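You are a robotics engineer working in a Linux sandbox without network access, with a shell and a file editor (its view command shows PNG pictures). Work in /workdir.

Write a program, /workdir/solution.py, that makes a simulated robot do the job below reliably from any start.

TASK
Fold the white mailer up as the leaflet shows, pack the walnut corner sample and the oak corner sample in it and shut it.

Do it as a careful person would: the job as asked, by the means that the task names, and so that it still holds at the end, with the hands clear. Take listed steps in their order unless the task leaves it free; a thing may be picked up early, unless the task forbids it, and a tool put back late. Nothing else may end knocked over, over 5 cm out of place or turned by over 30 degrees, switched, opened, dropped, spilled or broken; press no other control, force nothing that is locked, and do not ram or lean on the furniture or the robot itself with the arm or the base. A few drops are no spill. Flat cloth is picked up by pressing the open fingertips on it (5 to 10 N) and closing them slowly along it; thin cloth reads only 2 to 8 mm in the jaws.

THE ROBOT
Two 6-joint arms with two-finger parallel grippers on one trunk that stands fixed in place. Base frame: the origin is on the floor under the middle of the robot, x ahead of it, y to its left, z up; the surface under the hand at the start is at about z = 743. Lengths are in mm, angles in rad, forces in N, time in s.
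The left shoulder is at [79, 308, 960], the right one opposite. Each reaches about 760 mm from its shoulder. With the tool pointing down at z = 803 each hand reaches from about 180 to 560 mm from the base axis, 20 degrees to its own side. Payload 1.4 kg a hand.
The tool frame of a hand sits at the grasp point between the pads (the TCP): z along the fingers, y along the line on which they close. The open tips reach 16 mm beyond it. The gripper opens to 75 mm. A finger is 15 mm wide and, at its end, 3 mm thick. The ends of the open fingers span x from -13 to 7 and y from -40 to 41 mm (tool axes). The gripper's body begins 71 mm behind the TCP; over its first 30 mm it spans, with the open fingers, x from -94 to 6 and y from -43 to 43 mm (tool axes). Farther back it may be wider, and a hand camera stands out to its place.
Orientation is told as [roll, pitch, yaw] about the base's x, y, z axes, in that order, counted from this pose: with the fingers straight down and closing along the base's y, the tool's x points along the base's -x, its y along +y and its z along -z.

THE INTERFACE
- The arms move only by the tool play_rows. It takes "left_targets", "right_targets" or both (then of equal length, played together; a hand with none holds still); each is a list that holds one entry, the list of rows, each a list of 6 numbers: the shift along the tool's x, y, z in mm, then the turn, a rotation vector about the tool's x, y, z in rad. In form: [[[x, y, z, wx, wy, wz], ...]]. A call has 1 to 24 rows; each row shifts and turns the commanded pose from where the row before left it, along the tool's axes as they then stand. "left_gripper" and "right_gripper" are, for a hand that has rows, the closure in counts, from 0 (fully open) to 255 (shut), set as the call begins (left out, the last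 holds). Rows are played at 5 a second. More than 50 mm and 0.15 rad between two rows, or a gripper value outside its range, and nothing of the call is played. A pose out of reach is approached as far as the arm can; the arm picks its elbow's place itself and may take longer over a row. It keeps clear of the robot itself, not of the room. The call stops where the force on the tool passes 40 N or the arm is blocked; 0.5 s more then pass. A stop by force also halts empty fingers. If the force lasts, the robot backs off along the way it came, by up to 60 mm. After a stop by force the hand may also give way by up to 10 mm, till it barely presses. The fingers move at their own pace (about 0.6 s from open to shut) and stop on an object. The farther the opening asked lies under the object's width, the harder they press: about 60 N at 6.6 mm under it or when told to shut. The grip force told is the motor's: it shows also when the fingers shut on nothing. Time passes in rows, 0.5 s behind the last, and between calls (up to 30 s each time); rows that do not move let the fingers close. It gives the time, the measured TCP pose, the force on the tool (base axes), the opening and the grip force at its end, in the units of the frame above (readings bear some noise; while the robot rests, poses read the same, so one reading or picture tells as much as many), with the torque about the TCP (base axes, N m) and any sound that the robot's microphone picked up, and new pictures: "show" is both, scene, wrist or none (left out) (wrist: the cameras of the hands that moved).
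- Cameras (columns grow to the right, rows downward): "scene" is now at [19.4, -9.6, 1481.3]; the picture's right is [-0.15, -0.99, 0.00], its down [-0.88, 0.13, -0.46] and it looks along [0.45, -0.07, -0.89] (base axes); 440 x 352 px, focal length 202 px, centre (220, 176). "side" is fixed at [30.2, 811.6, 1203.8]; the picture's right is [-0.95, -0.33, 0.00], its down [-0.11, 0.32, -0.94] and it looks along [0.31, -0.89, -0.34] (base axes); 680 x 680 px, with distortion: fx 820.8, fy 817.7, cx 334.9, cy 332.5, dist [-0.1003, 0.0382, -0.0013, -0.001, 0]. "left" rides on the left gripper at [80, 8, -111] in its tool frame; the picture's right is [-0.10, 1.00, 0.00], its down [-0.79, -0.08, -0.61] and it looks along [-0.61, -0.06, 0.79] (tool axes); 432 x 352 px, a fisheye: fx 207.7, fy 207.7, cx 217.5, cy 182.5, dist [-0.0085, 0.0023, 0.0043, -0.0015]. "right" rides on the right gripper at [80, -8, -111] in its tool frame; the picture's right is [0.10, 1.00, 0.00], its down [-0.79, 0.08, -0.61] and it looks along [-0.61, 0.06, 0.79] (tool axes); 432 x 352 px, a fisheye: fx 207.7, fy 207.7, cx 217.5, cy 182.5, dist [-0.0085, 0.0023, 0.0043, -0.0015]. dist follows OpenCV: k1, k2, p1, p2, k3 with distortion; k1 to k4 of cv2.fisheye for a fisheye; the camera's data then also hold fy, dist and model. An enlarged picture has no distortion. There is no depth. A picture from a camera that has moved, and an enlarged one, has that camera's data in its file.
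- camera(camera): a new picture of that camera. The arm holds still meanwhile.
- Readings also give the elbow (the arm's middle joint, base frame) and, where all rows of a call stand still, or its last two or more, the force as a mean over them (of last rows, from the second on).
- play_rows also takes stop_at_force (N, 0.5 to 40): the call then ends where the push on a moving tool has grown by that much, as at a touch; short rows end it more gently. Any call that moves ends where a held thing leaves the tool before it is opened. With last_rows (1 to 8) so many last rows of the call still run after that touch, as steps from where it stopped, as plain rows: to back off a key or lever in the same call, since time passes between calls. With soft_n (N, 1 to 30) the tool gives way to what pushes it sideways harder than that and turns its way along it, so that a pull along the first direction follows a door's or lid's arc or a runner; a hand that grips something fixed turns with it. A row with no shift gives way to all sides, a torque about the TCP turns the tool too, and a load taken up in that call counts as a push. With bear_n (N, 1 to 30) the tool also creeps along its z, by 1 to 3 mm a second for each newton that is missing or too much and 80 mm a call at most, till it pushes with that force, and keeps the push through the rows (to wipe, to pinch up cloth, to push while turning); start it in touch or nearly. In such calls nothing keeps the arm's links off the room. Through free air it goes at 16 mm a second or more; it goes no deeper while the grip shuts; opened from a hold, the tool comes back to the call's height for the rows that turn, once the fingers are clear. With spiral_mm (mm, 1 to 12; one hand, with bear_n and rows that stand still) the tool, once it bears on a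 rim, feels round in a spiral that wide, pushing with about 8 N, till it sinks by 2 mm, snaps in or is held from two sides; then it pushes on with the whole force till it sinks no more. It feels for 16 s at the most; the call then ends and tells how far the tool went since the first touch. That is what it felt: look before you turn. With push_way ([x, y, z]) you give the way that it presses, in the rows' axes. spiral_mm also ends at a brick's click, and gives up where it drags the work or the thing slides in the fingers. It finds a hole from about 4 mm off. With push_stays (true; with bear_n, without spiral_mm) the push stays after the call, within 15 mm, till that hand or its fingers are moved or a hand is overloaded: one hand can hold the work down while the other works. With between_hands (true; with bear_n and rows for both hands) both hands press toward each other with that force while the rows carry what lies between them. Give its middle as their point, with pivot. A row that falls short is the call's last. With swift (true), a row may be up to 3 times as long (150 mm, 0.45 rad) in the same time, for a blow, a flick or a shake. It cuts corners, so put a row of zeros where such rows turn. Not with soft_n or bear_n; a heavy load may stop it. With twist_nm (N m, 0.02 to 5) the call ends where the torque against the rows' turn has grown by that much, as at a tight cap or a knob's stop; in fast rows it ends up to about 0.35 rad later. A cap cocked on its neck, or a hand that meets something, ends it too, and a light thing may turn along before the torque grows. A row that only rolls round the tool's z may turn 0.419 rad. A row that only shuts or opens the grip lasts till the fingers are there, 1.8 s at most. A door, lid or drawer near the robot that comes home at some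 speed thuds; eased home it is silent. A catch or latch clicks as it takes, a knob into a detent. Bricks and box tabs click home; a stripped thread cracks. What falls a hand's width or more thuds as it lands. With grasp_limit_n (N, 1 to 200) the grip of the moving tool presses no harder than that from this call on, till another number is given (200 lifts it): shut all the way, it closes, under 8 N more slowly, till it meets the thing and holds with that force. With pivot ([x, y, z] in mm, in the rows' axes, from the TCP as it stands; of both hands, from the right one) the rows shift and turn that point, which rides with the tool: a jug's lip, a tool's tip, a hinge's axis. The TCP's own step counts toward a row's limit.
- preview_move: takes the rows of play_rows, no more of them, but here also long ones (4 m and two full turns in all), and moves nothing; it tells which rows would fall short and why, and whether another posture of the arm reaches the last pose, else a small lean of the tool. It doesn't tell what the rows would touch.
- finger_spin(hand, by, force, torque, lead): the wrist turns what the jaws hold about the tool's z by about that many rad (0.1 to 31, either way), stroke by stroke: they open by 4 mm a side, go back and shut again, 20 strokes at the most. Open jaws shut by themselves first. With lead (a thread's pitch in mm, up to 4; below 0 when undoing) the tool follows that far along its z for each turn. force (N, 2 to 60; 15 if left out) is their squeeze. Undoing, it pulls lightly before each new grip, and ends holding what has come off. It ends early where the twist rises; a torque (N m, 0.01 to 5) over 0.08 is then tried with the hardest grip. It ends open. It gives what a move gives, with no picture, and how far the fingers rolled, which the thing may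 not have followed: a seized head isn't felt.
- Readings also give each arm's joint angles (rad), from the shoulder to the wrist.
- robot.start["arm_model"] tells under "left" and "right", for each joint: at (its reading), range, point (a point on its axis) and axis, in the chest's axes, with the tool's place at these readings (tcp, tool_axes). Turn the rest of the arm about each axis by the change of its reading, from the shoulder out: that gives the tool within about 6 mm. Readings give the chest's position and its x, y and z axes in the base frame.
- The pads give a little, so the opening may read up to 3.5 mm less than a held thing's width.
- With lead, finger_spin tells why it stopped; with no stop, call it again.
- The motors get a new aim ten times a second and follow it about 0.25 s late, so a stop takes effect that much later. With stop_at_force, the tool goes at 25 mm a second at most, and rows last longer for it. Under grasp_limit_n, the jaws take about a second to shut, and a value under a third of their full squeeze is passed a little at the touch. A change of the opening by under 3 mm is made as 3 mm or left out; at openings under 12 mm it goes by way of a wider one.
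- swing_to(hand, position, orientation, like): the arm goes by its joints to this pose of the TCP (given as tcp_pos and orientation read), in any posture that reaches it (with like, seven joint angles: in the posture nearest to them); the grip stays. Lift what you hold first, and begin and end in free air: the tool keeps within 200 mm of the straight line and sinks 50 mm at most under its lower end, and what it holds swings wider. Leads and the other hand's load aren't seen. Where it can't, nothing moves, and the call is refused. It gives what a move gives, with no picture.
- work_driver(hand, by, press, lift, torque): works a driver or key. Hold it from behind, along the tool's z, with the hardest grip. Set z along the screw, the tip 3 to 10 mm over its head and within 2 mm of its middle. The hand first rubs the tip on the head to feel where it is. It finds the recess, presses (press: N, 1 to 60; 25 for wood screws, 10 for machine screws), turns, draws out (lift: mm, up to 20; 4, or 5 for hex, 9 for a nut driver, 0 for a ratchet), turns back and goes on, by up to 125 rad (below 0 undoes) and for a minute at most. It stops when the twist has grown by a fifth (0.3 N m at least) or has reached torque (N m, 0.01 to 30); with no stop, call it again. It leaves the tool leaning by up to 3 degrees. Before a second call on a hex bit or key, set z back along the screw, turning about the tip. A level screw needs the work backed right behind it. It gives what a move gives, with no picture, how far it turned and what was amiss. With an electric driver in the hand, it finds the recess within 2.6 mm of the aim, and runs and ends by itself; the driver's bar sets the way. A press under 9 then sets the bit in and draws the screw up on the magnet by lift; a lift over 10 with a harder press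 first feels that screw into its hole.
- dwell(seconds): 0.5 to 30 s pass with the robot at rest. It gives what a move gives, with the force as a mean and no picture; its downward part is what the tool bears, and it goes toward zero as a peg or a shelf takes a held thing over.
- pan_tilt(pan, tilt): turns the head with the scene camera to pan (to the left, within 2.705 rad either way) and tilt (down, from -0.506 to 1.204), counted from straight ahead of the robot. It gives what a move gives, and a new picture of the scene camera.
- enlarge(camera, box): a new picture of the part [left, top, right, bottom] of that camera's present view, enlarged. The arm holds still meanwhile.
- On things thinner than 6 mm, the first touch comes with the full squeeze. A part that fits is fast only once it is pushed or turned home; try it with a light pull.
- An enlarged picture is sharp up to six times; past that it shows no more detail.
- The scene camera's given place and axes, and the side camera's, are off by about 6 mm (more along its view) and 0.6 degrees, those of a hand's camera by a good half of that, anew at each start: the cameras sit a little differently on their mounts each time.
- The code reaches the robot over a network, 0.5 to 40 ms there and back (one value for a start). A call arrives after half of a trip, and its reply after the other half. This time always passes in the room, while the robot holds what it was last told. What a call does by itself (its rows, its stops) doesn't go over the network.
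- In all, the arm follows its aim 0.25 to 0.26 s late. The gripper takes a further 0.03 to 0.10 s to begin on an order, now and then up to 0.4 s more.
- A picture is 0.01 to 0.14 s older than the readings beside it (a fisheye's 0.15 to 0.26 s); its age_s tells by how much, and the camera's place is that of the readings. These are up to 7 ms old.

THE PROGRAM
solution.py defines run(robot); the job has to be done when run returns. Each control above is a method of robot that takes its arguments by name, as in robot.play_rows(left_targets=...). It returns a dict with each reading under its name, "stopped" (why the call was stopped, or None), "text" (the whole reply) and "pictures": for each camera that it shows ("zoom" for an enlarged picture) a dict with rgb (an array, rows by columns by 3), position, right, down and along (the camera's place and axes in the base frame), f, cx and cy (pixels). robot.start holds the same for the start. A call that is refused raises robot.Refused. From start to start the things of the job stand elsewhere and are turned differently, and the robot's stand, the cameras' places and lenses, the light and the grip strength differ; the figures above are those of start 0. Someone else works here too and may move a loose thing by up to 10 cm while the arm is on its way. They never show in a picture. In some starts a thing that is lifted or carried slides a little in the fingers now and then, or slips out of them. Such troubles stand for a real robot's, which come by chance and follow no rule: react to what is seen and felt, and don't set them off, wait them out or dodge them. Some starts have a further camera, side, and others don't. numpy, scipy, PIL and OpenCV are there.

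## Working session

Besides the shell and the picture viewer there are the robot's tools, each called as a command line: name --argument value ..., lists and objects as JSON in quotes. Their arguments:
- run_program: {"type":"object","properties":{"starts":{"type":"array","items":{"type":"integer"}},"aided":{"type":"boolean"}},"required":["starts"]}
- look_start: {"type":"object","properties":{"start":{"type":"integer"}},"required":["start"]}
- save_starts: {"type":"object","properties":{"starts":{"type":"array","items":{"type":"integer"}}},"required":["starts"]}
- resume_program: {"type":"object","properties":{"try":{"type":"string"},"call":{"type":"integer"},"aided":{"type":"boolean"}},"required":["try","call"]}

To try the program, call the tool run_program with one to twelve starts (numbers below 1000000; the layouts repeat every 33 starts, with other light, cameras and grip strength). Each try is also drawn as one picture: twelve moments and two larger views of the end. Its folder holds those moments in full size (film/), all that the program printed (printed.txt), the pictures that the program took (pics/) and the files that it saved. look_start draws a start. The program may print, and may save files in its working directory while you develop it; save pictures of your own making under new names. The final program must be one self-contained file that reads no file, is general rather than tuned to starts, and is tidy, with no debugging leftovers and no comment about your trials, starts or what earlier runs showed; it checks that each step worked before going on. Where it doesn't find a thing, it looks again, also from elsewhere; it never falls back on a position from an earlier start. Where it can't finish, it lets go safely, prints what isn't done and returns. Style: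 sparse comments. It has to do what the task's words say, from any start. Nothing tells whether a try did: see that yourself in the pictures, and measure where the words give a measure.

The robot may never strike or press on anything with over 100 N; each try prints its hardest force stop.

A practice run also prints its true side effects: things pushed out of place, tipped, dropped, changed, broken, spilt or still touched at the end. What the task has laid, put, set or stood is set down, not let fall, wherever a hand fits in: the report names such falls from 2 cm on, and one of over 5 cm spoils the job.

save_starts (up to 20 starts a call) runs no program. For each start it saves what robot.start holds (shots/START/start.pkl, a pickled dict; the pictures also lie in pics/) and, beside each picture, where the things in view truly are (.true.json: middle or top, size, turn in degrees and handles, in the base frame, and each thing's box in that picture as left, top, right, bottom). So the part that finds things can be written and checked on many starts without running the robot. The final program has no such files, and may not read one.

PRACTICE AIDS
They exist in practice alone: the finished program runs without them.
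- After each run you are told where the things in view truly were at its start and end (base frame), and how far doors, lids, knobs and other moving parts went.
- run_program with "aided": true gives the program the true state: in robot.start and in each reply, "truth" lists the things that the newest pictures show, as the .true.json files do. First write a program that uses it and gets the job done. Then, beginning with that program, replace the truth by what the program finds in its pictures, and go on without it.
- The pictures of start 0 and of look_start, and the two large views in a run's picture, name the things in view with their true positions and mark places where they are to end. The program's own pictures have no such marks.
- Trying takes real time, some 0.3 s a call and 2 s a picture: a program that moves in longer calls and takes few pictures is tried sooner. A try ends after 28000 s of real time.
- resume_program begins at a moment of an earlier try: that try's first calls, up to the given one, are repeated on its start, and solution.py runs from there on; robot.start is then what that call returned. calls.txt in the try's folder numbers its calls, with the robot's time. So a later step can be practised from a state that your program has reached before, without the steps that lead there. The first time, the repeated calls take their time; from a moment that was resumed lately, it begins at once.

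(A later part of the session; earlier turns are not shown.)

```bash
cd /workdir && cat lib0.py dev.py off.py e.py dry.py build.sh
```

```text
def where(b,name,p,**ang): return apply(panel_frames(np.eye(4),{**b.angles,**ang})[name],p)
def at(b,p,axes,pt=TIP): R=tool_axes(*axes); return b.box@frame(R,vec(*p)-R@pt)
def W(b,v): return b.box[:3,:3]@vec(*v)
def hold(b,h,x,y,axes=None,F=18,op=0,over=110):
    s=SIDE[h]; axes=axes or (-90*s,35,90*s); b.arms[h].point=TIP
    b.travel({h:at(b,(x,y,14),axes)},over=b.table+over,openings={h:op}); b.settle(h,within=3)
    b.move({h:at(b,(x,y,1),axes)},20); b.move({},pushes={h:-F*EZ})
def letgo(b,h,d=(0,0,60)):
    b.move({},pushes={h:NO_PUSH}); b.move({h:shifted(b.arms[h].goal,W(b,d))},100)
def tip(b,h): a=b.arms[h]; return apply(inverse(b.box)@a.pose,a.point),b.box[:3,:3].T@a.force
def axes2(out,lean,side,flip):
    hd=deg(np.arctan2(out[1],out[0]))+flip*90
    return turn(np.cross(EZ,out)*rad(lean))@tool_axes(hd,side,hd+180)
def pry(b,h,name,edge,flip,side=0,N=16,G=8,to=42,op=75,steps=(15,25,35),over=60,snap=0):
    out=np.cross(EZ,PANELS[name][2]); e=vec(*edge,-HALF); a=b.arms[h]
    A=lambda lean:axes2(out,lean,side,flip); R0=A(3)
    pad=vec(np.clip(-40*R0[2,0],-6,6),op/2*np.sign(R0[:,1]@out),16); heel=pad*(1,-1,1)
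    P=lambda p,lean,pt:b.box@frame(A(lean),p-A(lean)@pt)
    a.point=pad
    b.travel({h:P(e+4*out+10*EZ,6,pad)},over=b.table+over,openings={h:op}); b.settle(h)
    b.move({h:P(e+4*out-3*EZ,6,pad)},20); z0=tip(b,h)[0]
    b.move({h:P(e+.5*out-3*EZ,6,pad)},20); z1=tip(b,h)[0]
    a.point=(pad+heel)/2
    b.move({h:P(e+.5*out-2*EZ,3,pad)},20,pushes={h:-N*EZ}); LOG('pry',name,z0,z1,*tip(b,h))
    a.point=.2*pad+.8*heel; b.move({},pushes={h:-N*EZ})
    r=b.grip({h:op-35},grasp_limit_n=G); r=b.grip({h:op-35}); LOG('  grip',a.opening,r[h+'_grasp_force'])
    a.point=heel; c=apply(inverse(b.box)@a.goal,heel)
    for t in (*steps,to):
        r=b.move({h:[P(c,l,heel) for l in np.linspace(deg(np.arcsin(-(inverse(b.box)@a.goal)[:3,2]@out/np.cos(rad(side)))),-t,4)[1:]]},30); LOG('   ',t,a.opening,r[h+'_grasp_force'],*tip(b,h),TRUE(b,e))
        if snap: a.point=pad*(1,a.opening/op,1); SNAP(b,str(t),h,half=16); a.point=heel
    b.grip({h:75}); b.move({h:P(c+35*EZ-5*out,-20,heel)},60,pushes={h:NO_PUSH}); b.move({h:P(c+70*EZ,0,heel)},100); LOG('  rest',TRUE(b,e))

def bend(b,h,name,edge,flip,side,peak,depth=16,lean=20,over=90,snap=1):
    out=np.cross(EZ,PANELS[name][2]); e=vec(*edge,-HALF); a=b.arms[h]
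    a0=b.angles.get(name,0); R0=axes2(out,0,side,flip)
    pt=vec(np.clip(-40*R0[2,0],-6,6),-2.3*np.sign(R0[:,1]@out),16); a.point=pt
    def P(t,d=0):
        l=np.interp(t,(40,80),(lean,8)); R=axes2(out,l,side,flip)
        if t<90-l+8: p=where(b,name,e,**{name:t})-depth*(np.cos(rad(l-8))*EZ+np.sin(rad(l-8))*out)
        else: p=where(b,name,e-depth*out,**{name:t})
        p[2]=max(p[2],2)
        return b.box@frame(R,p+d*out-R@pt)
    b.travel({h:P(a0,12)},over=b.table+over,openings={h:0}); b.settle(h,within=2.5)
    b.move({h:P(a0)},30,pushes={h:W(b,-3*out)})
    b.move({h:[P(t) for t in np.linspace(a0,60,5)]},40); LOG('  60',*tip(b,h),TRUE(b,e))
    b.move({h:[P(t) for t in np.linspace(60,peak,10)]},50,pushes={h:W(b,-3*EZ)}); LOG('  peak',*tip(b,h),TRUE(b,e))
    if snap: SNAP(b,name,at=where(b,name,e,**{name:90}),half=130)
    b.move({h:[P(t) for t in np.linspace(peak,60,6)]+[P(50,15)]},80,pushes={h:NO_PUSH}); LOG('  rest',TRUE(b,e))
    letgo(b,h,(0,0,70))
def start(robot,ck='006_start22/ck_cal.pkl'):
    b=RESUME(Spy(robot),Bench,ck)
    if ck.startswith('006'):
        for a in b.arms.values(): a.way,a.friction=np.zeros(6),np.array([STICTION,STICTION])
    return b
def TRACK(b):
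    b.overview(); T=Spy.truth; m=T['white mailer']; n=m['n']; A,B=[vec(0,0)],[m['centre'][:2]]
    for k,t in T.items():
        if k in NAMES: b.angles[NAMES[k]]=t['now']
    F=panel_frames(np.eye(4),b.angles)
    for k,p in (('front wall',(-66.5,0)),('back wall',(66.5,0)),('left outer wall',(0,108.2)),('right outer wall',(0,-108.2)),('lid',(129.5,0)),('left wall top',(0,171.4)),('right wall top',(0,-171.4))):
        if k in T and T[k]['n']==n: A.append(apply(F[NAMES[k]],(*p,0))[:2]); B.append(T[k]['pivot'][:2])
    A,B=np.array(A),np.array(B)
    x=least_squares(lambda x:np.r_[(apply(flat_pose(x[0],x[1],0,x[2]),np.c_[A,0*A[:,0]])[:,:2]-B).ravel(),x[2]-m['yaw']-90],[*m['centre'][:2],m['yaw']+90]).x
    T=flat_pose(x[0],x[1],0,x[2])
    if not hasattr(b,'t0'): b.t0=b.box@inverse(T)
    b.box=b.t0@T
def drag(b,h,G):
    s=SIDE[h]; ax=(-45*s,15,180-45*s); a=b.arms[h]; a.point=TIP
    b.travel({h:at(b,(10,0,14),ax)},over=b.table+110,openings={h:75}); b.settle(h,within=3)
    b.move({h:at(b,(10,0,0),ax)},20); b.move({},pushes={h:-8*EZ})
    A=a.pose; T=G@inverse(b.box)@a.goal
    b.move({h:T},40,pushes={h:-8*EZ+2.4*unit(T[:3,3]-a.goal[:3,3])}); b.move({},pushes={h:-8*EZ}); letgo(b,h)
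    TRACK(b); LOG('drag',b.box[:3,3],heading_of(b.box))
def chk(b,h,P,label=''):
    o=b.arms[OTHER[h]]; LOG('chk',label,np.array([b.room(h,T) for T in P]).round(),np.array([gap(b.arms[h].balls(T),o.balls(o.goal)) for T in P]).round())
L,R='left','right'
def give(a,t):
    T,points,axes=chain(a.hand,a.aim); l=np.cross(axes,apply(T,a.point)-points)@t
    return np.sum(l*l/STIFFNESS)
def sweep(b,h,P,ts,f=1.,cap=6.,extra=lambda t:np.zeros(3),speed=60,log=None,again=1):
    a=b.arms[h]
    for t0,t1 in list(zip(ts,ts[1:]))+[(ts[-1],ts[-1])]*again:
        d=np.sign(ts[-1]-ts[0])*abs(ts[-1]-ts[0])/100
        w=unit(apply(P(t1),a.point)-apply(P(t1-d),a.point))
        b.move({h:[P(t) for t in np.linspace(t0,t1,4)[1:]]},speed,pushes={h:f*w+W(b,extra(t1))})
        e=apply(a.goal,a.point)-apply(a.pose,a.point)
        LOG('  sw',t1,'f',f,'lag',e@w,b.box[:3,:3].T@e,log(t1) if log else '')
        f=np.clip(f+(e@w)/give(a,w),0,cap)
    return f
def grasp(point,way,flip):
    z=-vec(np.cos(rad(way)),np.sin(rad(way)),0); y=flip*EZ; R=np.c_[np.cross(y,z),y,z]
    return frame(R,vec(*point,0)-R@TIP)
def on(b,name,G,box=None,**ang): return panel_frames(b.box if box is None else box,{**b.angles,**{k.replace('_',' '):v for k,v in ang.items()}})[name]@G
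def back(T,d): return T@frame(None,(0,0,-d))
def why(b,h,T,op=0):
    B=b.arms[h].balls(T,op); j,m=b.arms[h].joints_for(T)
    return '%4.0f %4.0f %4.0f'%(200*m,min(99,(slab_distance(B[:,:3])-B[:,3]).min()),min(99,(B[:,2]-B[:,3]).min()-b.table))
def cloud(op):
    P=[]
    for l in np.arange(0,80,5.):
        th=np.interp(l,(0,30,75),(2.3,7.5,28)); x0=np.interp(l,(0,55),(-7,-57))
        P+=[(x,s*(op/2+y),16-l,0 if l<38 else 1) for x in np.linspace(x0,6,2+int(l/10)) for y in (0,th) for s in (1,-1)]
    P+=[(x,y,z,2) for x in np.linspace(-94,6,12) for y in np.linspace(-43,43,10) for z in (-71,-86)]
    P+=[(-44+31*np.cos(a),31*np.sin(a),z,3) for a in np.arange(0,6.28,.3) for z in np.arange(-95,-200,-10)]
    P+=[(x,0,-115,4) for x in range(-10,80,6)]+[(87+x,y,-115+z,4) for x in (-14,0,14) for y in (-22,-11,0,11,22) for z in (-14,0,14)]
    P=np.array(P,float); return P[:,:3],P[:,3].astype(int)
def card_distance(F,name,pts):
    q=apply(inverse(F[name]),pts); O=PANELS[name][3]; a=O[:,:2]; d=np.roll(a,-1,0)-a
    t=np.clip(((q[:,None,:2]-a)*d).sum(2)/(d*d).sum(1),0,1); e=np.linalg.norm(q[:,None,:2]-a-t[...,None]*d,axis=2).min(1)
    return np.hypot(np.where(inside(O,q),0,e),q[:,2])-HALF
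def touch(b,h,T,op=0,box=None,lim=8,**ang):
    F=panel_frames(b.box if box is None else box,{**b.angles,**{k.replace('_',' '):v for k,v in ang.items()}}); P,k=cloud(op); P=apply(T,P); out=[]
    B=b.arms[h].balls(T,op)[-7:]
    for n in PANELS:
        d=card_distance(F,n,P)
        out+=[f"{w}/{n}:{d[k==i].min():.0f}" for i,w in enumerate(('tip','fing','palm','neck','cam')) if d[k==i].min()<lim]
        d=(card_distance(F,n,B[:,:3])-B[:,3]).min()
        if d<lim: out.append(f'arm/{n}:{d:.0f}')
    return ' '.join(out).replace('left ','L').replace('right ','R')
def scoop(b,h,name,point,way,flip,t,op=30,over=110):
    "pinch a flap that stands a little open; the tool is set for the flap at angle t"
    G=grasp(point,way,flip); a=b.arms[h]; a.point=TIP
    out=W(b,np.cross(EZ,PANELS[name][2])); T=on(b,name,G,**{name:t}); R=T[:3,:3]
    pad=vec(np.clip(-40*R[2,0],-6,6),op/2*np.sign(R[:,1]@out),16)
    p=apply(b.box,(*point,0)); u=(p-apply(b.box,PANELS[name][1]))@out
    A=lambda v,z:frame(R,p+(v-u)*out+z*EZ-R@pad)
    b.travel({h:A(72,12)},over=b.table+over,openings={h:op}); b.settle(h,within=2.5)
    b.move({h:[A(70,-1),A(45,0)]},30)
    b.move({h:[A(35,1),T]},30,openings={h:0},grasp_limit_n=200); b.grip({h:0}); LOG('scoop',a.opening)
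    return G
def lean_of(b,h,out): return deg(np.arcsin(np.abs(1)*(inverse(b.box)@b.arms[h].pose)[2,1]*-np.sign((inverse(b.box)@b.arms[h].pose)[:3,1]@out)))
def pry(b,h,name,edge,flip,side=0,N=22,G=12,to=42,over=60,gap=4.5,shut=60,N0=12,snap=0):
    out=np.cross(EZ,PANELS[name][2]); e=vec(*edge,-HALF); a=b.arms[h]
    A=lambda lean:axes2(out,lean,side,flip); R0=A(3)
    pad=vec(np.clip(-40*R0[2,0],-6,6),37.5*np.sign(R0[:,1]@out),16); mid=pad*(1,0,1)
    P=lambda p,lean,pt:b.box@frame(A(lean),p-A(lean)@pt)
    a.point=mid
    b.travel({h:P(e+gap*out+8*EZ,3,pad)},over=b.table+over,openings={h:75}); b.settle(h)
    b.move({h:P(e+gap*out-1.5*EZ,3,pad)},20); b.move({},pushes={h:-N0*EZ})
    s=lambda:(apply(inverse(b.box)@a.pose,pad*(1,a.opening/75,1))-e,lean_of(b,h,out),a.opening)
    s0=s(); r=b.grip({h:shut},grasp_limit_n=200); s1=s()+(r[h+'_grasp_force'],)
    if snap: a.point=pad*(1,a.opening/75,1); SNAP(b,'shut',h,half=16)
    heel=pad*(1,-a.opening/75,1); a.point=heel; c=apply(inverse(b.box)@a.pose,heel)
    r=b.move({h:P(c,-6,heel)},20,pushes={h:-N*EZ},openings={h:35},grasp_limit_n=G); s2=s()+(r[h+'_grasp_force'],)
    r=b.move({h:[P(c,l,heel) for l in np.linspace(-6,-to,4)[1:]]},35); op=a.opening
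    LOG('pry',name,*s0,'|',*s1,'|',*s2,'|',op,TRUE(b,e))
    b.grip({h:75}); b.move({h:P(c+35*EZ-5*out,-20,heel)},60,pushes={h:NO_PUSH}); b.move({h:P(c+70*EZ,0,heel)},100); LOG('  rest',TRUE(b,e))
    return op>42
def pry(b,h,name,edge,flip,side=0,N=22,G=12,to=42,over=60,gap=3.5,shut=64,N0=8,speed=35,snap=0):
    out=np.cross(EZ,PANELS[name][2]); e=vec(*edge,-HALF); a=b.arms[h]
    A=lambda lean:axes2(out,lean,side,flip); R0=A(3)
    pad=vec(np.clip(-40*R0[2,0],-6,6),37.5*np.sign(R0[:,1]@out),16); mid=pad*(1,0,1)
    P=lambda p,lean,pt:b.box@frame(A(lean),p-A(lean)@pt)
    a.point=mid
    b.travel({h:P(e+gap*out+8*EZ,3,pad)},over=b.table+over,openings={h:75}); b.settle(h)
    b.move({h:P(e+gap*out-1.5*EZ,3,pad)},20); b.move({},pushes={h:-N0*EZ})
    r=b.grip({h:shut},grasp_limit_n=200); s1=(apply(inverse(b.box)@a.pose,pad*(1,a.opening/75,1))-e,a.opening,r[h+'_grasp_force'])
    heel=pad*(1,-a.opening/75,1); a.point=heel; c=apply(inverse(b.box)@a.pose,heel)
    r=b.move({h:P(c,0,heel)},20,pushes={h:-N*EZ},openings={h:35},grasp_limit_n=G); s2=(a.opening,r[h+'_grasp_force'])
    if snap: a.point=pad*(1,a.opening/75,1); SNAP(b,'shut',h,half=14); a.point=heel
    r=b.move({h:[P(c,l,heel) for l in np.linspace(0,-to,3)[1:]]},speed); op=a.opening
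    if snap: a.point=pad*(1,a.opening/75,1); SNAP(b,'up',h,half=14); a.point=heel
    LOG('pry',name,side,G,*s1,'|',*s2,'|',op,TRUE(b,e))
    b.grip({h:75}); b.move({h:P(c+25*EZ-5*out,-min(to,20),heel)},60,pushes={h:NO_PUSH}); b.move({h:P(c+50*EZ,0,heel)},100)
    if to>20: LOG('  rest',TRUE(b,e))
    return op>42
def moment(width,t): return width*(.8+.0057*t)
def overfold(b,h,name,edge,flip,side,t0,S):
    out=np.cross(EZ,PANELS[name][2]); e=vec(*edge,-HALF); a=b.arms[h]
    R0=axes2(out,0,side,flip); pad=lambda op:vec(np.clip(-40*R0[2,0],-6,6),op/2*np.sign(R0[:,1]@out),16)
    def P(t,op,d=0):
        R=axes2(out,np.interp(t,(30,60,90,150),(6,12,4,-8)),side,flip)
        p=where(b,name,e,**{name:t})-13*EZ if t<85 else where(b,name,e-13*out,**{name:t})
        p[2]=max(p[2],0.5)
        return b.box@frame(R,p+d*out-R@pad(op))
    def F(t):
        n=np.cos(rad(t))*EZ-np.sin(rad(t))*out; u=np.cos(rad(t))*out+np.sin(rad(t))*EZ
        m=min(moment(211,t),15*(t-t0))
        return W(b,m/(63 if t<85 else 50)*n-np.interp(t,(20,70,100,130),(6,0,0,1.5))*u)
    a.point=pad(64)
    b.travel({h:shifted(P(t0,64,6),4*EZ)},over=b.table+70,openings={h:64}); b.settle(h,within=2)
    b.move({h:[P(t0,64,5),P(t0,64,-1)]},20); b.move({},pushes={h:F(t0)})
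    for ts,op in ((np.linspace(t0,45,5)[1:],64),((55,65,75),64),((84,92,100),25),((110,120,130),25),((140,150),25),((160,170,176),25)):
        a.point=pad(op); b.move({h:[P(t,op) for t in ts]},40,pushes={h:[F(t) for t in ts]},openings={h:op}); LOG(ts[-1],tip(b,h)[0],apply(inverse(b.box)@a.goal,a.point),tip(b,h)[1]); S(ts[-1])
    b.move({},pushes={h:-20*EZ}); LOG(*tip(b,h)); S('20N')
    ts=(160,140,120,100,85,70); b.move({h:[P(t,25) for t in ts]},80,pushes={h:[F(t)*max(0,(t-85)/100) for t in ts]}); b.grip({h:50})
    letgo(b,h,(0,0,60))
def moment(width,t): return width*(.6+.003*t)
def holder(b,h,x=0,y=40,F=20): s=SIDE[h]; hold(b,h,x,y*s,(-100*s,45,100*s),over=170,F=F)
def run_path(b,h,P,F,ts,speed=50,states=None,op=0,**k):
    if DRY and states:
        for t in ts:
            s=touch(b,h,P(t),op,lim=4,**states(t))
            s=' '.join(x for x in s.replace(' ear','ear').split() if not x.startswith('tip') or int(x.split(':')[1])<-1)
            if s: print('   ',sys._getframe(1).f_code.co_name,t,s)
    b.move({h:[P(t) for t in ts]},speed,pushes={h:[F(t) for t in ts]},**k)
import sys
def back_over(b,t0,S):
    pt=vec(6,0,16); b.arms[L].point=pt
    def P(t,y=84,d=0):
        I=lambda a,c:np.interp(t,a,c)
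        return at(b,where(b,'back',(172,y,-3-d),back=t),(I((50,90),(0,-5)),I((50,130),(78,70)),I((50,90),(90,85))),pt)
    F=lambda t:W(b,vec(-np.sin(rad(t)),0,np.cos(rad(t)))*min(moment(211,t),4*max(0,t-t0))/105)
    b.travel({L:P(t0,180,25)},over=b.table+120,openings={L:0}); b.move({L:P(t0,84,25)},80)
    for ts in ((t0,70,85,100,115,130,138,147),):
        run_path(b,L,P,F,ts,states=lambda t:dict(back=t)); LOG(tip(b,L)[0],b.miss(L)); S(ts[-1])
    b.robot.dwell(seconds=10); run_path(b,L,P,F,(130,115,100,90),40); b.move({L:[P(80),P(70)]},12,pushes={L:[NO_PUSH]*2})
    b.move({L:[P(62,84,10),P(62,190,10)]},100)
def ear(b,h,wall,S,peak=150):
    s=SIDE[h]; N=f'{h} {wall} ear'; sx=1 if wall=='back' else -1; pt=vec(-7,0,16); b.arms[h].point=pt
    def P(t,d=0):
        return at(b,where(b,N,(sx*96,s*155,-4-d),**{N:t}),(-95*s,np.interp(t,(20,80),(50 if sx>0 else 45,42)),95*s),pt)
    F=lambda t:(b.box@panel_frames(np.eye(4),{**b.angles,N:t})[N])[:3,2]*moment(57,t)/50
    b.travel({h:shifted(P(0,16),W(b,(0,25*s,50)))},over=b.table+130,openings={h:0}); b.move({h:P(0,16)},80)
    for ts in ((0,20,40,60,80,100,115,130,peak),):
        run_path(b,h,P,F,ts,states=lambda t:{N:t}); S(ts[-1])
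    run_path(b,h,P,F,(135,115,100),40); b.move({h:[P(85),P(70)]},15,pushes={h:[NO_PUSH]*2}); b.move({h:shifted(P(70,10),70*EZ)},100)
def roll(b,h,S,x=-14):
    s=SIDE[h]; a=b.arms[h]; out=s*EY
    def R_(lean): return axes2(out,lean,12,-s)
    def P(y,z,lean,pt): R=R_(lean); return b.box@frame(R,vec(x,s*y,z)-R@pt)
    B=lambda op:vec(0,-s*(op/2+1.5),16); A=lambda op:vec(0,s*op/2,16)
    def state(t):
        k0=min(t,min(b.angles[h+' inner']*1.8+5,85)); o=np.clip(t-k0,0,92); k=max(t-k0-92,0)/(180-k0)
        return {h+' outer':o,h+' top':90*k,h+' inner':k0+(90-k0)*k}
    def P1(t):
        p=where(b,h+' inner',(0,s*226,-2),**state(t))
        return P(s*p[1],max(p[2],6),np.interp(t,(20,70,130),(35,18,5)),B(0))
    F=lambda t:W(b,vec(0,-s*np.sin(rad(t)),np.cos(rad(t)))*np.interp(t,(0,15,85,110,270),(0,.8,1.,2.,2.5)))
    a.point=B(0)
    b.travel({h:P(252,14,35,B(0))},over=b.table+120,openings={h:0}); b.settle(h,within=3)
    for ts in ((15,30,45,60,75,90,110),(130,150),(165,180,195)):
        run_path(b,h,P1,F,ts,states=state); LOG(tip(b,h)[0],b.miss(h)); S(ts[-1])
    for t in (195,215,235,255,270):
        p=where(b,h+' inner',(0,s*226,-2),**{h+' outer':90,h+' top':t/2-45,h+' inner':t/2-45}); op=110-s*p[1]
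        a.point=A(op); r=b.move({h:P(110,p[2],3,A(op))},30,openings={h:op},pushes={h:-2*EZ}); LOG(t,op,a.opening,r[h+'_grasp_force'],tip(b,h)[0]); S(t)
    r=b.grip({h:0},grasp_limit_n=20); LOG(a.opening,r[h+'_grasp_force']); S('squeeze')
    b.grip({h:30}); S('open')
def roll(b,h,S,x=-20):
    s=SIDE[h]; a=b.arms[h]; out=s*EY; k0=b.angles[h+' inner']
    def P(y,z,lean,pt): R=axes2(out,lean,20,-s); return b.box@frame(R,vec(x,s*y,z)-R@pt)
    B=lambda op:vec(0,-s*(op/2+1),16)
    st=lambda o,k:{h+' outer':o,h+' top':max(0,k-90),h+' inner':min(k,90)}
    def Q(t):
        o,k,u,lean,op=t; p=where(b,h+' inner',(0,s*(178+u),-2),**st(o,k))
        return P(s*p[1],max(p[2],5),lean,B(op))
    def F(t):
        o,k,u,lean,op=t; w=o+np.interp(k,(80,120),(60,120))
        return W(b,vec(0,-s*np.sin(rad(w)),np.cos(rad(w)))*np.interp(o,(0,10,90),(0,1.2,2.)))
    def go(ts,speed=40):
        op=ts[-1][-1]; a.point=B(op)
        run_path(b,h,Q,F,ts,speed,states=lambda t:st(*t[:2]),op=op,openings={h:op}); LOG(ts[-1],tip(b,h)[0],b.miss(h),a.opening); S(ts[-1])
    a.point=B(0)
    b.travel({h:P(255,14,60,B(0))},over=b.table+120,openings={h:0}); b.settle(h,within=3)
    go([(0,20,30,60,0),(0,45,14,60,0),(5,75,14,60,0),(15,80,14,60,0),(27,80,14,60,0)])
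    go([(30,80,14,60,42),(45,80,14,60,42),(60,80,16,60,42)])
    go([(75,80,18,60,42),(90,85,20,56,42)])
    A=lambda op:vec(0,s*op/2,16)
    for z,lean,op,f in ((24,50,66,1),(22,38,66,6),(20,26,54,7),(20,15,38,7),(18,6,22,7),(16,2,14,5)):
        a.point=A(op); T=P(110,z,lean,A(op)); a.point=TIP
        if DRY: print(lean,[x for x in touch(b,h,T,op,lim=30,back=91).split() if 'tuck' in x or 'lid' in x or 'wing' in x])
        r=b.move({h:T},30,openings={h:op},pushes={h:f*T[:3,2]}); a.point=A(op); LOG(op,a.opening,r[h+'_grasp_force'],tip(b,h)[0]); S(op)
    r=b.grip({h:0},grasp_limit_n=12); LOG(a.opening,r[h+'_grasp_force']); S('squeeze')
    r=b.move({},pushes={h:22*T[:3,2]}); LOG(a.opening,r[h+'_grasp_force']); S('push')
    b.move({},pushes={h:NO_PUSH}); b.grip({h:40}); S('open')
def clamp(b,h,S,F=12):
    s=SIDE[h]; a=b.arms[h]; a.point=TIP
    p=np.array([where(b,f'{h} {w} ear',(sx*121,s*150,0)) for w,sx in (('front',-1),('back',1))]); LOG('ears',p)
    y,z=p[:,1].mean(),p[:,2].max(); ax=(-90*s,0,0)
    b.travel({h:at(b,(0,y,z+10),ax)},over=b.table+130,openings={h:75}); b.settle(h)
    b.move({h:at(b,(0,y,z-3),ax)},20); b.move({},pushes={h:-4*EZ}); LOG(tip(b,h)[0]); S('on')
    for op in (62,50,42):
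        b.move({h:at(b,(0,y,55),ax)},20,openings={h:op},pushes={h:-6*EZ}); LOG(op,a.opening,tip(b,h)[0]); S(op)
    b.move({},pushes={h:-F*EZ}); LOG(tip(b,h)[0]); S('F')
def clamp(b,h,S,F=12):
    s=SIDE[h]; a=b.arms[h]; pt=vec(-22,0,-6); a.point=pt
    p=np.array([where(b,f'{h} {w} ear',(sx*121,s*150,0)) for w,sx in (('front',-1),('back',1))]); LOG('ears',p)
    y,z=p[:,1].mean(),p[:,2].max(); ax=(90*s,52,90*s)
    b.travel({h:at(b,(0,y,z+14),ax,pt)},over=b.table+130,openings={h:75}); b.settle(h,within=2.5)
    b.move({h:at(b,(0,y,z-3),ax,pt)},20); b.move({},pushes={h:-3*EZ}); LOG(tip(b,h)[0]); S('on')
    for op in (60,46):
        b.move({h:at(b,(0,y,55),ax,pt)},20,openings={h:op},pushes={h:-6*EZ}); LOG(op,a.opening,tip(b,h)[0]); S(op)
    b.move({},pushes={h:-F*EZ}); LOG(tip(b,h)[0]); S('F')
import pickle, traceback
np.set_printoptions(suppress=True,precision=1,linewidth=200)
_LOGF=open('log.txt','w')
def LOG(*a):
    print(f'[{Spy.n}]',*[round(float(x),2) if isinstance(x,(float,np.floating)) else x for x in a],file=_LOGF,flush=True)
class Spy:
    n=0; truth={}; shots=[]
    def __init__(s,robot): s._r=robot; s.start=robot.start; s.Refused=robot.Refused; s.note(robot.start)
    def note(s,r):
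        for t in r.get('truth') or []: Spy.truth[t['name'].replace('white mailer ','')]=dict(t,n=Spy.n)
    def __getattr__(s,k):
        f=getattr(s._r,k)
        def g(**a):
            Spy.n+=1; r=f(**a); s.note(r)
            if r.get('stopped'): LOG('STOPPED',r['stopped'])
            if k=='play_rows':
                for l in r['text'].split('\n'):
                    if not l.startswith(('time','left_','right_','chest','head','stops so far','left joints','right joints')) and l.strip(): LOG('TEXT',l[:220])
            return r
        return g
def CHECK(b,name):
    d={k:v for k,v in b.__dict__.items() if k!='robot'}
    pickle.dump((Spy.n,d),open(f'ck_{name}.pkl','wb')); LOG('CHECKPOINT',name)
def RESUME(robot,cls,path):
    n,d=pickle.load(open('/workdir/runs/'+path,'rb')); b=cls.__new__(cls); b.__dict__.update(d); b.robot=robot; Spy.n=n
    for h,a in list(b.arms.items()):
        x=Arm.__new__(Arm); x.__dict__.update(a); b.arms[h]=x
    return b
def CHECK(b,name):
    d={k:v for k,v in b.__dict__.items() if k!='robot'}; d['arms']={h:a.__dict__ for h,a in b.arms.items()}
    pickle.dump((Spy.n,d),open(f'ck_{name}.pkl','wb'))
    if isinstance(name,str): LOG('CHECKPOINT',name)
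def SNAP(b,label,cam='side',at=(20,0,50),half=210):
    from PIL import Image, ImageDraw
    n0=Spy.n
    if cam=='side':
        if not hasattr(b,'side'): b.side=b.robot.start['pictures'].get('side')
        c=b.side
        if c is None: cam='scene'
    if cam=='side':
        d=apply(b.box,at)-c['position']; z=d@c['along']; u=c['cx']+c['f']*(d@c['right'])/z; v=c['cy']+c['f']*(d@c['down'])/z; r=half*c['f']/z
        u=np.clip(u,r,680-r); v=np.clip(v,.8*r,680-.8*r)
        p=b.robot.enlarge(camera='side',box=[int(u-r),int(v-.8*r),int(u+r),int(v+.8*r)])['pictures']['zoom']
    elif cam=='scene': p=b.close_up(apply(b.box,np.array(at)+np.array([[-.7,-1,0],[.7,1,0]])*half*.8),0)
    elif half<100:
        pic=b.robot.camera(camera=cam)['pictures'][cam] if not hasattr(b,'w'+cam) else getattr(b,'w'+cam); setattr(b,'w'+cam,pic)
        u,v=to_pixels(pic,apply(inverse(b.arms[cam].mount),b.arms[cam].point)); r=half*1.4; u=np.clip(u,r,432-r); v=np.clip(v,.8*r,352-.8*r)
        p=b.robot.enlarge(camera=cam,box=[int(u-r),int(v-.8*r),int(u+r),int(v+.8*r)])['pictures']['zoom']
    else: p=b.robot.camera(camera=cam)['pictures'][cam]
    im=Image.fromarray(p['rgb']).resize((480,384),Image.LANCZOS); ImageDraw.Draw(im).text((3,3),f'{Spy.n} {label}',fill=(255,255,0),font_size=16,stroke_width=1,stroke_fill=(0,0,0))
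    im.save(f'snap_{Spy.n:04d}.jpg',quality=88); CHECK(b,Spy.n)
    T={k:t for k,t in Spy.truth.items() if t['n']>n0}
    short=lambda k:k.replace('left ','L').replace('right ','R').replace(' wall','').replace('wall ','').replace('front ear','fe').replace('back ear','be').replace('lid wing','wing')
    m=T.get('white mailer')
    LOG('SNAP',label,*([m['centre'],m['yaw']+90,'tilt',m['tilt']] if m else []),' '.join(f"{short(k)}={t['now']:.0f}" for k,t in sorted(T.items()) if 'now' in t and abs(t['now'])>.5))
def TIPS(b,h): a=b.arms[h]; I=inverse(b.box); return apply(I@a.pose,TIP),apply(I@a.goal,TIP),I[:3,:3]@a.force
def ANG(b,at=(0,0,20)):
    n0=Spy.n; b.close_up(apply(b.box,np.array(at)+np.array([[-.7,-1,0],[.7,1,0]])*60),0)
    T={k:t for k,t in Spy.truth.items() if t['n']>n0}
    short=lambda k:k.replace('left ','L').replace('right ','R').replace(' wall','').replace('wall ','').replace('front ear','fe').replace('back ear','be').replace('lid wing','wing')
    m=T.get('white mailer')
    return (f"{m['centre']} {m['yaw']+90} t{m['tilt']} " if m else '')+' '.join(f"{short(k)}={t['now']:.0f}" for k,t in sorted(T.items()) if 'now' in t and abs(t['now'])>.5)
NAMES={'front wall':'front','back wall':'back','lid':'lid','tuck flap':'tuck'}
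for _s in SIDE: NAMES.update({f'{_s} {a}':f'{_s} {c}' for a,c in [('front ear','front ear'),('back ear','back ear'),('outer wall','outer'),('wall top','top'),('inner wall','inner'),('lid wing','wing')]})
def TRUE(b,at=(0,0,20)):
    s=ANG(b,at)
    for k,t in Spy.truth.items():
        if k in NAMES: b.angles[NAMES[k]]=t['now']
    return s
DRY=False
# offline bench: python3 -i / exec(open('off.py').read())
import glob,os
_src=''.join(open(f).read() for f in sorted(glob.glob('/workdir/src/[a-y]_*.py')))+open('/workdir/dev.py').read().replace("open('log.txt','w')","__import__('sys').stdout")+open('/workdir/lib0.py').read()
exec(compile(_src,'src','exec'))
class _R: start={}; Refused=Exception
b=start(_R()); b.box=flat_pose(400,0,b.box[2,3],0)
for a in b.arms.values(): a.opening=0
def run(robot):
    b=start(robot,'048_start22/ck_414.pkl'); TRACK(b); h=L; s=1
    S=lambda t:LOG(t,a.opening,r['left_grasp_force'],*tip(b,L),ANG(b,(0,100,50))[:28],[Spy.truth.get(k,{}).get('now') for k in ('left outer wall','left wall top','left inner wall')])
    a=b.arms[L]
    def P(y,z,lean,pt): R=axes2(EY,lean,20,-s); return b.box@frame(R,vec(-15,s*y,z)-R@pt)
    A=lambda op:vec(0,s*op/2,16); B=lambda op:vec(0,-s*op/2,16)
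    r=b.move({h:P(110,24,10,A(40))},30,openings={h:40},pushes={h:NO_PUSH})
    a.point=B(40); r=b.move({h:[P(110,36,40,A(40)),P(100,72,72,B(40))]},30); S('over')
    for f in (8,16,24):
        r=b.move({h:P(100,64,72,B(40))},30,pushes={h:W(b,(0,-2,-f))}); S(f)
    r=b.move({h:P(96,70,66,B(40))},20,pushes={h:NO_PUSH}); S('off')
    for z,lean,op,f in ((34,45,44,0),(24,20,40,0),(20,6,24,3),(18,0,14,5)):
        T=P(110,z,lean,A(op)); a.point=TIP
        r=b.move({h:T},30,openings={h:op},pushes={h:f*T[:3,2]}); S(op)
    r=b.grip({h:0},grasp_limit_n=8); S('squeeze')
    r=b.move({},pushes={h:20*T[:3,2]}); S('push')
    r=b.grip({h:0},grasp_limit_n=200); S('full')
    b.move({},pushes={h:NO_PUSH}); r=b.grip({h:40}); S('open'); SNAP(b,'free','scene',at=(0,60,30),half=130)
# dry run of solution.py: ideal arms, prints tight spots
import sys,traceback
src=open('/workdir/solution.py').read().replace("open('log.txt','w')","open('/dev/null','w')")
exec(compile(src,'/workdir/solution.py','exec'))
DRY=True
class _R: start={'pictures':{}}; Refused=Exception; dwell=lambda *a,**k:{}
SNAP=TRACK=CHECK=lambda *a,**k:None
TRUE=ANG=lambda *a,**k:''
def _send(s,poses,openings=None,**k):
    for h,P in poses.items(): a=s.arms[h]; a.command=P[-1]; a.joints=a.links=a.aim.copy()
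    for h,o in (openings or {}).items(): s.arms[h].opening=o
    return {'left_grasp_force':0,'right_grasp_force':0,'text':'','stopped':None}
Hands.send=_send; Hands.settle=lambda *a,**k:None
_room=Hands.room; _seen=[]
def room(s,h,T,opening=None):
    r=_room(s,h,T,opening)
    if sys._getframe(2).f_code.co_name!='move' and sys._getframe(1).f_code.co_name!='move': return r
    _seen.append((h,r,T)); return 100
Hands.room=room
_move=Hands.move
def mv(s,*a,**k):
    _seen.clear(); g0={h:s.arms[h].goal for h in SIDE}; out=_move(s,*a,**k)
    P={h:[T for g,_,T in _seen if g==h] for h in SIDE}; n=max(map(len,P.values()))
    g=min(gap(*[s.arms[h].balls(P[h][i] if P[h] else g0[h]) for h in SIDE]) for i in range(n))
    h,r,T=min(_seen,key=lambda x:x[1])
    if r<10 or g<35:
        B=s.arms[h].balls(T); j,m=s.arms[h].joints_for(T)
        print('TIGHT',[f'{f.name}:{f.lineno}' for f in traceback.extract_stack()[1:-1]],h,'joint %.0f slab %.0f board %.0f gap %.0f'%(200*m,(slab_distance(B[:,:3])-B[:,3]).min(),(B[:,2]-B[:,3]).min()-s.table,g),deg(j).round(),apply(inverse(s.box)@T,TIP).round())
    return out
Hands.move=mv
run(_R()); print('dry ok')
#!/bin/bash
# build.sh exp.py : dev build
cd /workdir; cat src/[a-y]_*.py dev.py $1 > solution.py; python3 -m py_compile solution.py
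```

View /workdir/start0/pics/000_side.png

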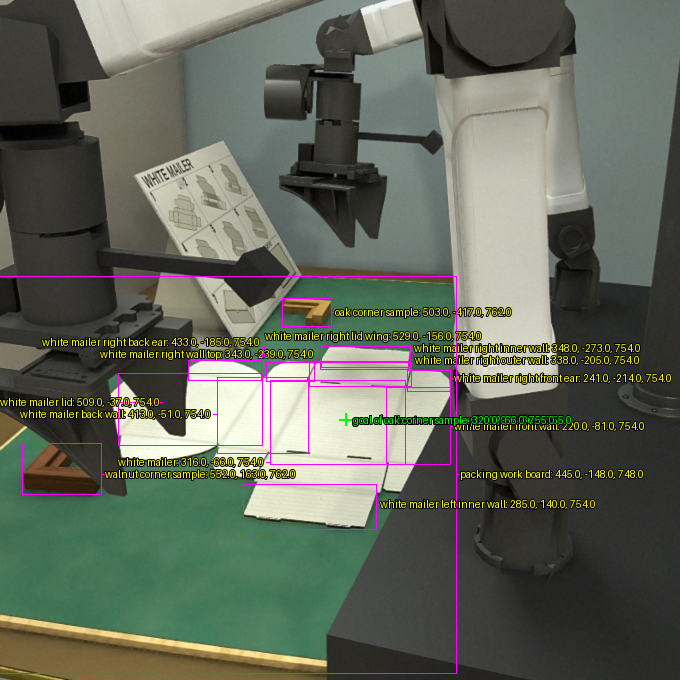

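```bash
cd /workdir && sed -n '/^def run(robot)/,$p' runs/024_start22/solution.py; cat runs/024_start22/log.txt | cut -c1-200 | tail -30; cat src/b_cam.py src/d_see.py
```

```text
def run(robot):
    b=start(robot,'021_start22/ck_pried.pkl'); TRACK(b)
    hold(b,R,-10,-200,(90,25,-90),op=70,over=50)
    t0=vec(6,0,16); b.arms[L].point=t0
    def P(t):
        I=lambda a,c:np.interp(t,a,c)
        ax=(I((60,90,140),(5,-12,-5)),I((12,40,60,90,150),(57,80,80,66,56)),I((60,90,140),(95,78,85)))
        p=where(b,'back',(I((45,100),(185,119)),I((12,40),(125,84)),I((12,40,80),(-22,-14,-3))),back=t,lid=0)
        return at(b,p,ax,t0)
    b.travel({L:at(b,(195,165,10),(5,57,95),t0)},over=b.table+100,openings={L:0}); b.settle(L)
    b.move({L:[at(b,(195,163,1),(5,57,95),t0),P(12)]},25)
    S=lambda t:SNAP(b,str(t),at=(50,0,70))
    f=sweep(b,L,P,(12,40,60,80,100,120,140,155,170),cap=14,log=S,again=2)
    b.move({L:[P(t) for t in (145,125,105,85,65,55)]},100,pushes={L:NO_PUSH}); S('rest')
    letgo(b,L,(0,90,0)); letgo(b,R); b.rest(); TRACK(b); S('end'); CHECK(b,'back')
[131] SNAP 40 [383.0, 22.0, 784.0] 11.0 tilt 10 back=21 Lbe=6 Lwing=2 lid=-1 Rbe=1 Rfe=2 Rinner=3 Router=3 Rtop=3
[131]   sw 40 f 1.0 lag 2.15 [4.5 0.6 6.4] None
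[133] SNAP 60 [384.0, 20.0, 795.0] 11.0 tilt 14 back=25 Lbe=6 Lwing=2 Louter=-2 lid=-1 Rbe=1 Rfe=3 Rinner=5 Router=4 Rtop=5
[133]   sw 60 f 1.46 lag -0.04 [ 0.  -0.6  0. ] None
[135] SNAP 80 [382.0, 22.0, 782.0] 11.0 tilt 10 back=48 Lbe=6 Louter=-2 Rfe=3 Rinner=3 Router=4 Rtop=3
[135]   sw 80 f 1.45 lag 24.44 [-23.7  -2.9  -7. ] None
[137] SNAP 100 [380.0, 24.0, 759.0] 11.0 tilt 1 back=67 Lbe=13 Lwing=-4 Louter=-2 lid=-2 Rbe=-2 Rfe=1 Router=1
[137]   sw 100 f 6.85 lag 6.81 [-22.5 -15.9   5.1] None
[139] SNAP 120 [369.0, 23.0, 758.0] 14.0 tilt 0 back=107 Lbe=7 Louter=-1 Ltop=1 lid=-1 Rbe=-1 Rfe=1
[139]   sw 120 f 8.22 lag -10.71 [ 9.3 -1.1  5.5] None
[141] SNAP 140 [368.0, 23.0, 759.0] 14.0 tilt 1 back=118 Lbe=7 Louter=-3 Ltop=2 lid=-1 Rbe=-1 Rfe=1 Rwing=-1 Router=1
[141]   sw 140 f 6.25 lag 1.82 [ 0.9 -0.5 -3.4] None
[143] SNAP 155 [368.0, 23.0, 758.0] 14.0 tilt 0 back=125 Lbe=1 Ltop=1 lid=-2 Rbe=-1 Rfe=1 Rwing=-6
[143]   sw 155 f 6.58 lag 5.99 [-6.2  0.4 -3.4] None
[145] SNAP 170 [368.0, 23.0, 758.0] 14.0 tilt 0 back=110 Lbe=4 Ltop=1 Rbe=-1 Rfe=1 Rwing=-1
[145]   sw 170 f 7.81 lag 1.82 [-26.1  -0.4   4.7] None
[147] SNAP 170 [368.0, 23.0, 758.0] 15.0 tilt 0 back=92 Lbe=5 Ltop=1 lid=-1 Rbe=-1 Rfe=1
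[147]   sw 170 f 8.24 lag -3.62 [-28.5  -2.9  10.9] None
[149] SNAP 170 [368.0, 23.0, 758.0] 15.0 tilt 0 back=92 Lbe=5 Ltop=1 lid=-1 Rbe=-1 Rfe=1
[149]   sw 170 f 7.39 lag -3.35 [-28.8  -2.8  10.7] None
[151] SNAP rest [363.0, 23.0, 758.0] 16.0 tilt 0 back=58 Lbe=7 Lwing=2 Rbe=-1 Rfe=1 Rwing=-1
[159] SNAP end [364.0, 23.0, 758.0] 16.0 tilt 0 Lbe=7 Lfe=1 Lwing=2 Ltop=1 Rfe=1
[159] CHECKPOINT back
def camera_frame(pic):
    R = np.array([pic['right'], pic['down'], pic['along']], float).T
    u, _, vt = np.linalg.svd(R)
    return frame(u @ vt, pic['position'])


def to_pixels(pic, P):
    """Points in the camera's axes to array coordinates (column, row)."""
    P = np.asarray(P, float)
    if pic.get('model') == 'fisheye':
        r = np.maximum(np.hypot(P[..., 0], P[..., 1]), 1e-9)
        t = np.minimum(np.arctan2(r, P[..., 2]), 1.6)
        k = pic['dist']
        scale = t * (1 + k[0] * t ** 2 + k[1] * t ** 4 + k[2] * t ** 6 + k[3] * t ** 8) / r
    else:
        scale = 1 / np.maximum(P[..., 2], 1.)
    f = vec(pic['f'], pic.get('fy') or pic['f'])
    return P[..., :2] * scale[..., None] * f + vec(pic['cx'], pic['cy']) - 0.5


def to_rays(pic, uv):
    f = vec(pic['f'], pic.get('fy') or pic['f'])
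    xy = (np.asarray(uv, float) + 0.5 - vec(pic['cx'], pic['cy'])) / f
    r = np.maximum(np.linalg.norm(xy, axis=-1, keepdims=True), 1e-9)
    t = np.arctan(r)
    if pic.get('model') == 'fisheye':
        k, t = pic['dist'], r
        for _ in range(5):
            t = r / (1 + k[0] * t ** 2 + k[1] * t ** 4 + k[2] * t ** 6 + k[3] * t ** 8)
    return np.concatenate([xy / r * np.sin(t), np.cos(t)], -1)


def sample(image, uv):
    uv = np.asarray(uv, np.float32)
    flat = uv.reshape(-1, 2)
    padded = np.zeros((-(-len(flat) // 1024) * 1024 or 1024, 2), np.float32)
    padded[:len(flat)] = flat
    out = cv2.remap(image, padded.reshape(-1, 1024, 2), None, cv2.INTER_LINEAR, borderMode=cv2.BORDER_REPLICATE)
    return out.reshape((-1,) + image.shape[2:])[:len(flat)].reshape(uv.shape[:-1] + image.shape[2:])


def greenness(rgb):
    rgb = rgb.astype(np.float32)
    return (rgb[..., 1] - rgb[..., 0]) / (rgb[..., 1] + rgb[..., 0] + 10)


def in_picture(pic, uv, margin=3):
    h, w = pic['rgb'].shape[:2]
    ok = (uv[..., 0] > margin) & (uv[..., 0] < w - 1 - margin) & (uv[..., 1] > margin) & (uv[..., 1] < h - 1 - margin)
    if pic.get('model') == 'fisheye':
        ok &= np.hypot(uv[..., 0] - w / 2, uv[..., 1] - h / 2) < 0.5 * w - margin
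    return ok


def top_view(pic, camera, z, xs, ys):
    """The picture laid onto the level plane at z; rows follow xs and columns ys."""
    X, Y = np.meshgrid(xs, ys, indexing='ij')
    uv = to_pixels(pic, apply(inverse(camera), np.stack([X, Y, np.full(X.shape, z)], -1)))
    return sample(pic['rgb'], uv) * in_picture(pic, uv, 0)[..., None].astype(np.uint8)


def match_blank(pic, camera, z):
    """Rough pose of the flat blank, and the share of it and of its surround that fits."""
    step, reach, middle = 5., 62, vec(70, 0, 0)
    xs, ys = np.arange(-100, 1050, step), np.arange(-800, 800, step)
    view = top_view(pic, camera, z, xs, ys)
    green = greenness(view) > 0.16
    if green.sum() < 500:
        return None, 0.
    level = np.median(view[green][:, 1])
    white = ~green & (view.min(-1) > 0.95 * level)
    signed = white.astype(np.float32) - green
    best = (-1, None)
    for heading in range(0, 360, 3):
        shape = np.zeros((2 * reach + 1,) * 2, np.uint8)
        R = turn(EZ * rad(heading))
        for panel in PANELS.values():
            cv2.fillPoly(shape, [np.round(((panel[3] - middle) @ R.T)[:, 1::-1] / step + reach).astype(np.int32)], 1)
        template = 2. * shape - cv2.dilate(shape, np.ones((9, 9), np.uint8))
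        score = cv2.matchTemplate(signed, template.astype(np.float32), cv2.TM_CCORR) / np.abs(template).sum()
        i, k = np.unravel_index(score.argmax(), score.shape)
        if score[i, k] > best[0]:
            best = (score[i, k], frame(R, vec(xs[i + reach], ys[k + reach], z) - R @ middle))
    return best[1], best[0]


def peak(scores, offsets):
    """Sub-step place and height of each row's maximum."""
    rows = np.arange(len(scores))
    k = np.clip(scores.argmax(1), 1, scores.shape[1] - 2)
    a, b, c = scores[rows, k - 1], scores[rows, k], scores[rows, k + 1]
    fine = np.clip((c - a) / np.maximum(2 * (2 * b - a - c), 1e-6), -1, 1)
    return offsets[k] + fine * (offsets[1] - offsets[0]), b


def image_normals(pic, view, points, normals, tangents):
    uv = to_pixels(pic, apply(view, points))
    along = to_pixels(pic, apply(view, points + tangents)) - uv
    n = np.c_[-along[:, 1], along[:, 0]] / (np.linalg.norm(along, axis=1, keepdims=True) + 1e-9)
    return uv, n * np.sign(np.sum(n * (to_pixels(pic, apply(view, points + normals)) - uv), 1))[:, None]


def rim_matches(pic, view, reach):
    """Where the flat blank's rim shows as a step from white to green; view takes it into the camera's axes."""
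    red = cv2.GaussianBlur(pic['rgb'][..., 0].astype(np.float32), (0, 0), 0.6)
    green = cv2.GaussianBlur(greenness(pic['rgb']), (0, 0), 0.8)
    uv, n = image_normals(pic, view, RIM, RIM_NORMAL, np.cross(EZ, RIM_NORMAL))
    offsets = np.arange(-reach, reach + 0.1, 0.5)
    n1 = n[:, None]
    q = uv[:, None] + offsets[None, :, None] * n1
    bright = sample(red, q - n1)
    step = (bright - sample(red, q + n1)) * in_picture(pic, q)
    step *= (sample(green, q + 4 * n1) > 0.13) & (np.abs(sample(green, q - 4 * n1)) < 0.1)
    at, height = peak(step, offsets)
    ok = (height > max(12, 0.4 * np.percentile(height, 85))) & (apply(view, RIM)[:, 2] > 20)
    return RIM[ok], (uv + at[:, None] * n)[ok], n[ok]


def nudge(T, x):
    return T @ frame(turn(x[3:] / 1000), x[:3])


def fit_rim(pics, view, reaches):
    """Refines the blank's pose in the axes of one camera; also gives the number of rim points that fit."""
    good = 0
    for reach in reaches:
        found = [(pic, *rim_matches(pic, view, reach)) for pic in pics]

        def misses(x):
            V = inverse(nudge(inverse(view), x))
            return np.concatenate([np.sum((to_pixels(pic, apply(V, P)) - uv) * n, 1) for pic, P, uv, n in found])
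        if sum(len(f[1]) for f in found) < 30:
            return view, 0
        x = least_squares(lambda x: np.r_[misses(x), x[:3] / 40, x[3:] / 200], np.zeros(6),
                          loss='cauchy', f_scale=reach / 5, max_nfev=20).x
        good = int((np.abs(misses(x)) < 0.8).sum())
        view = inverse(nudge(inverse(view), x))
    return view, good
```

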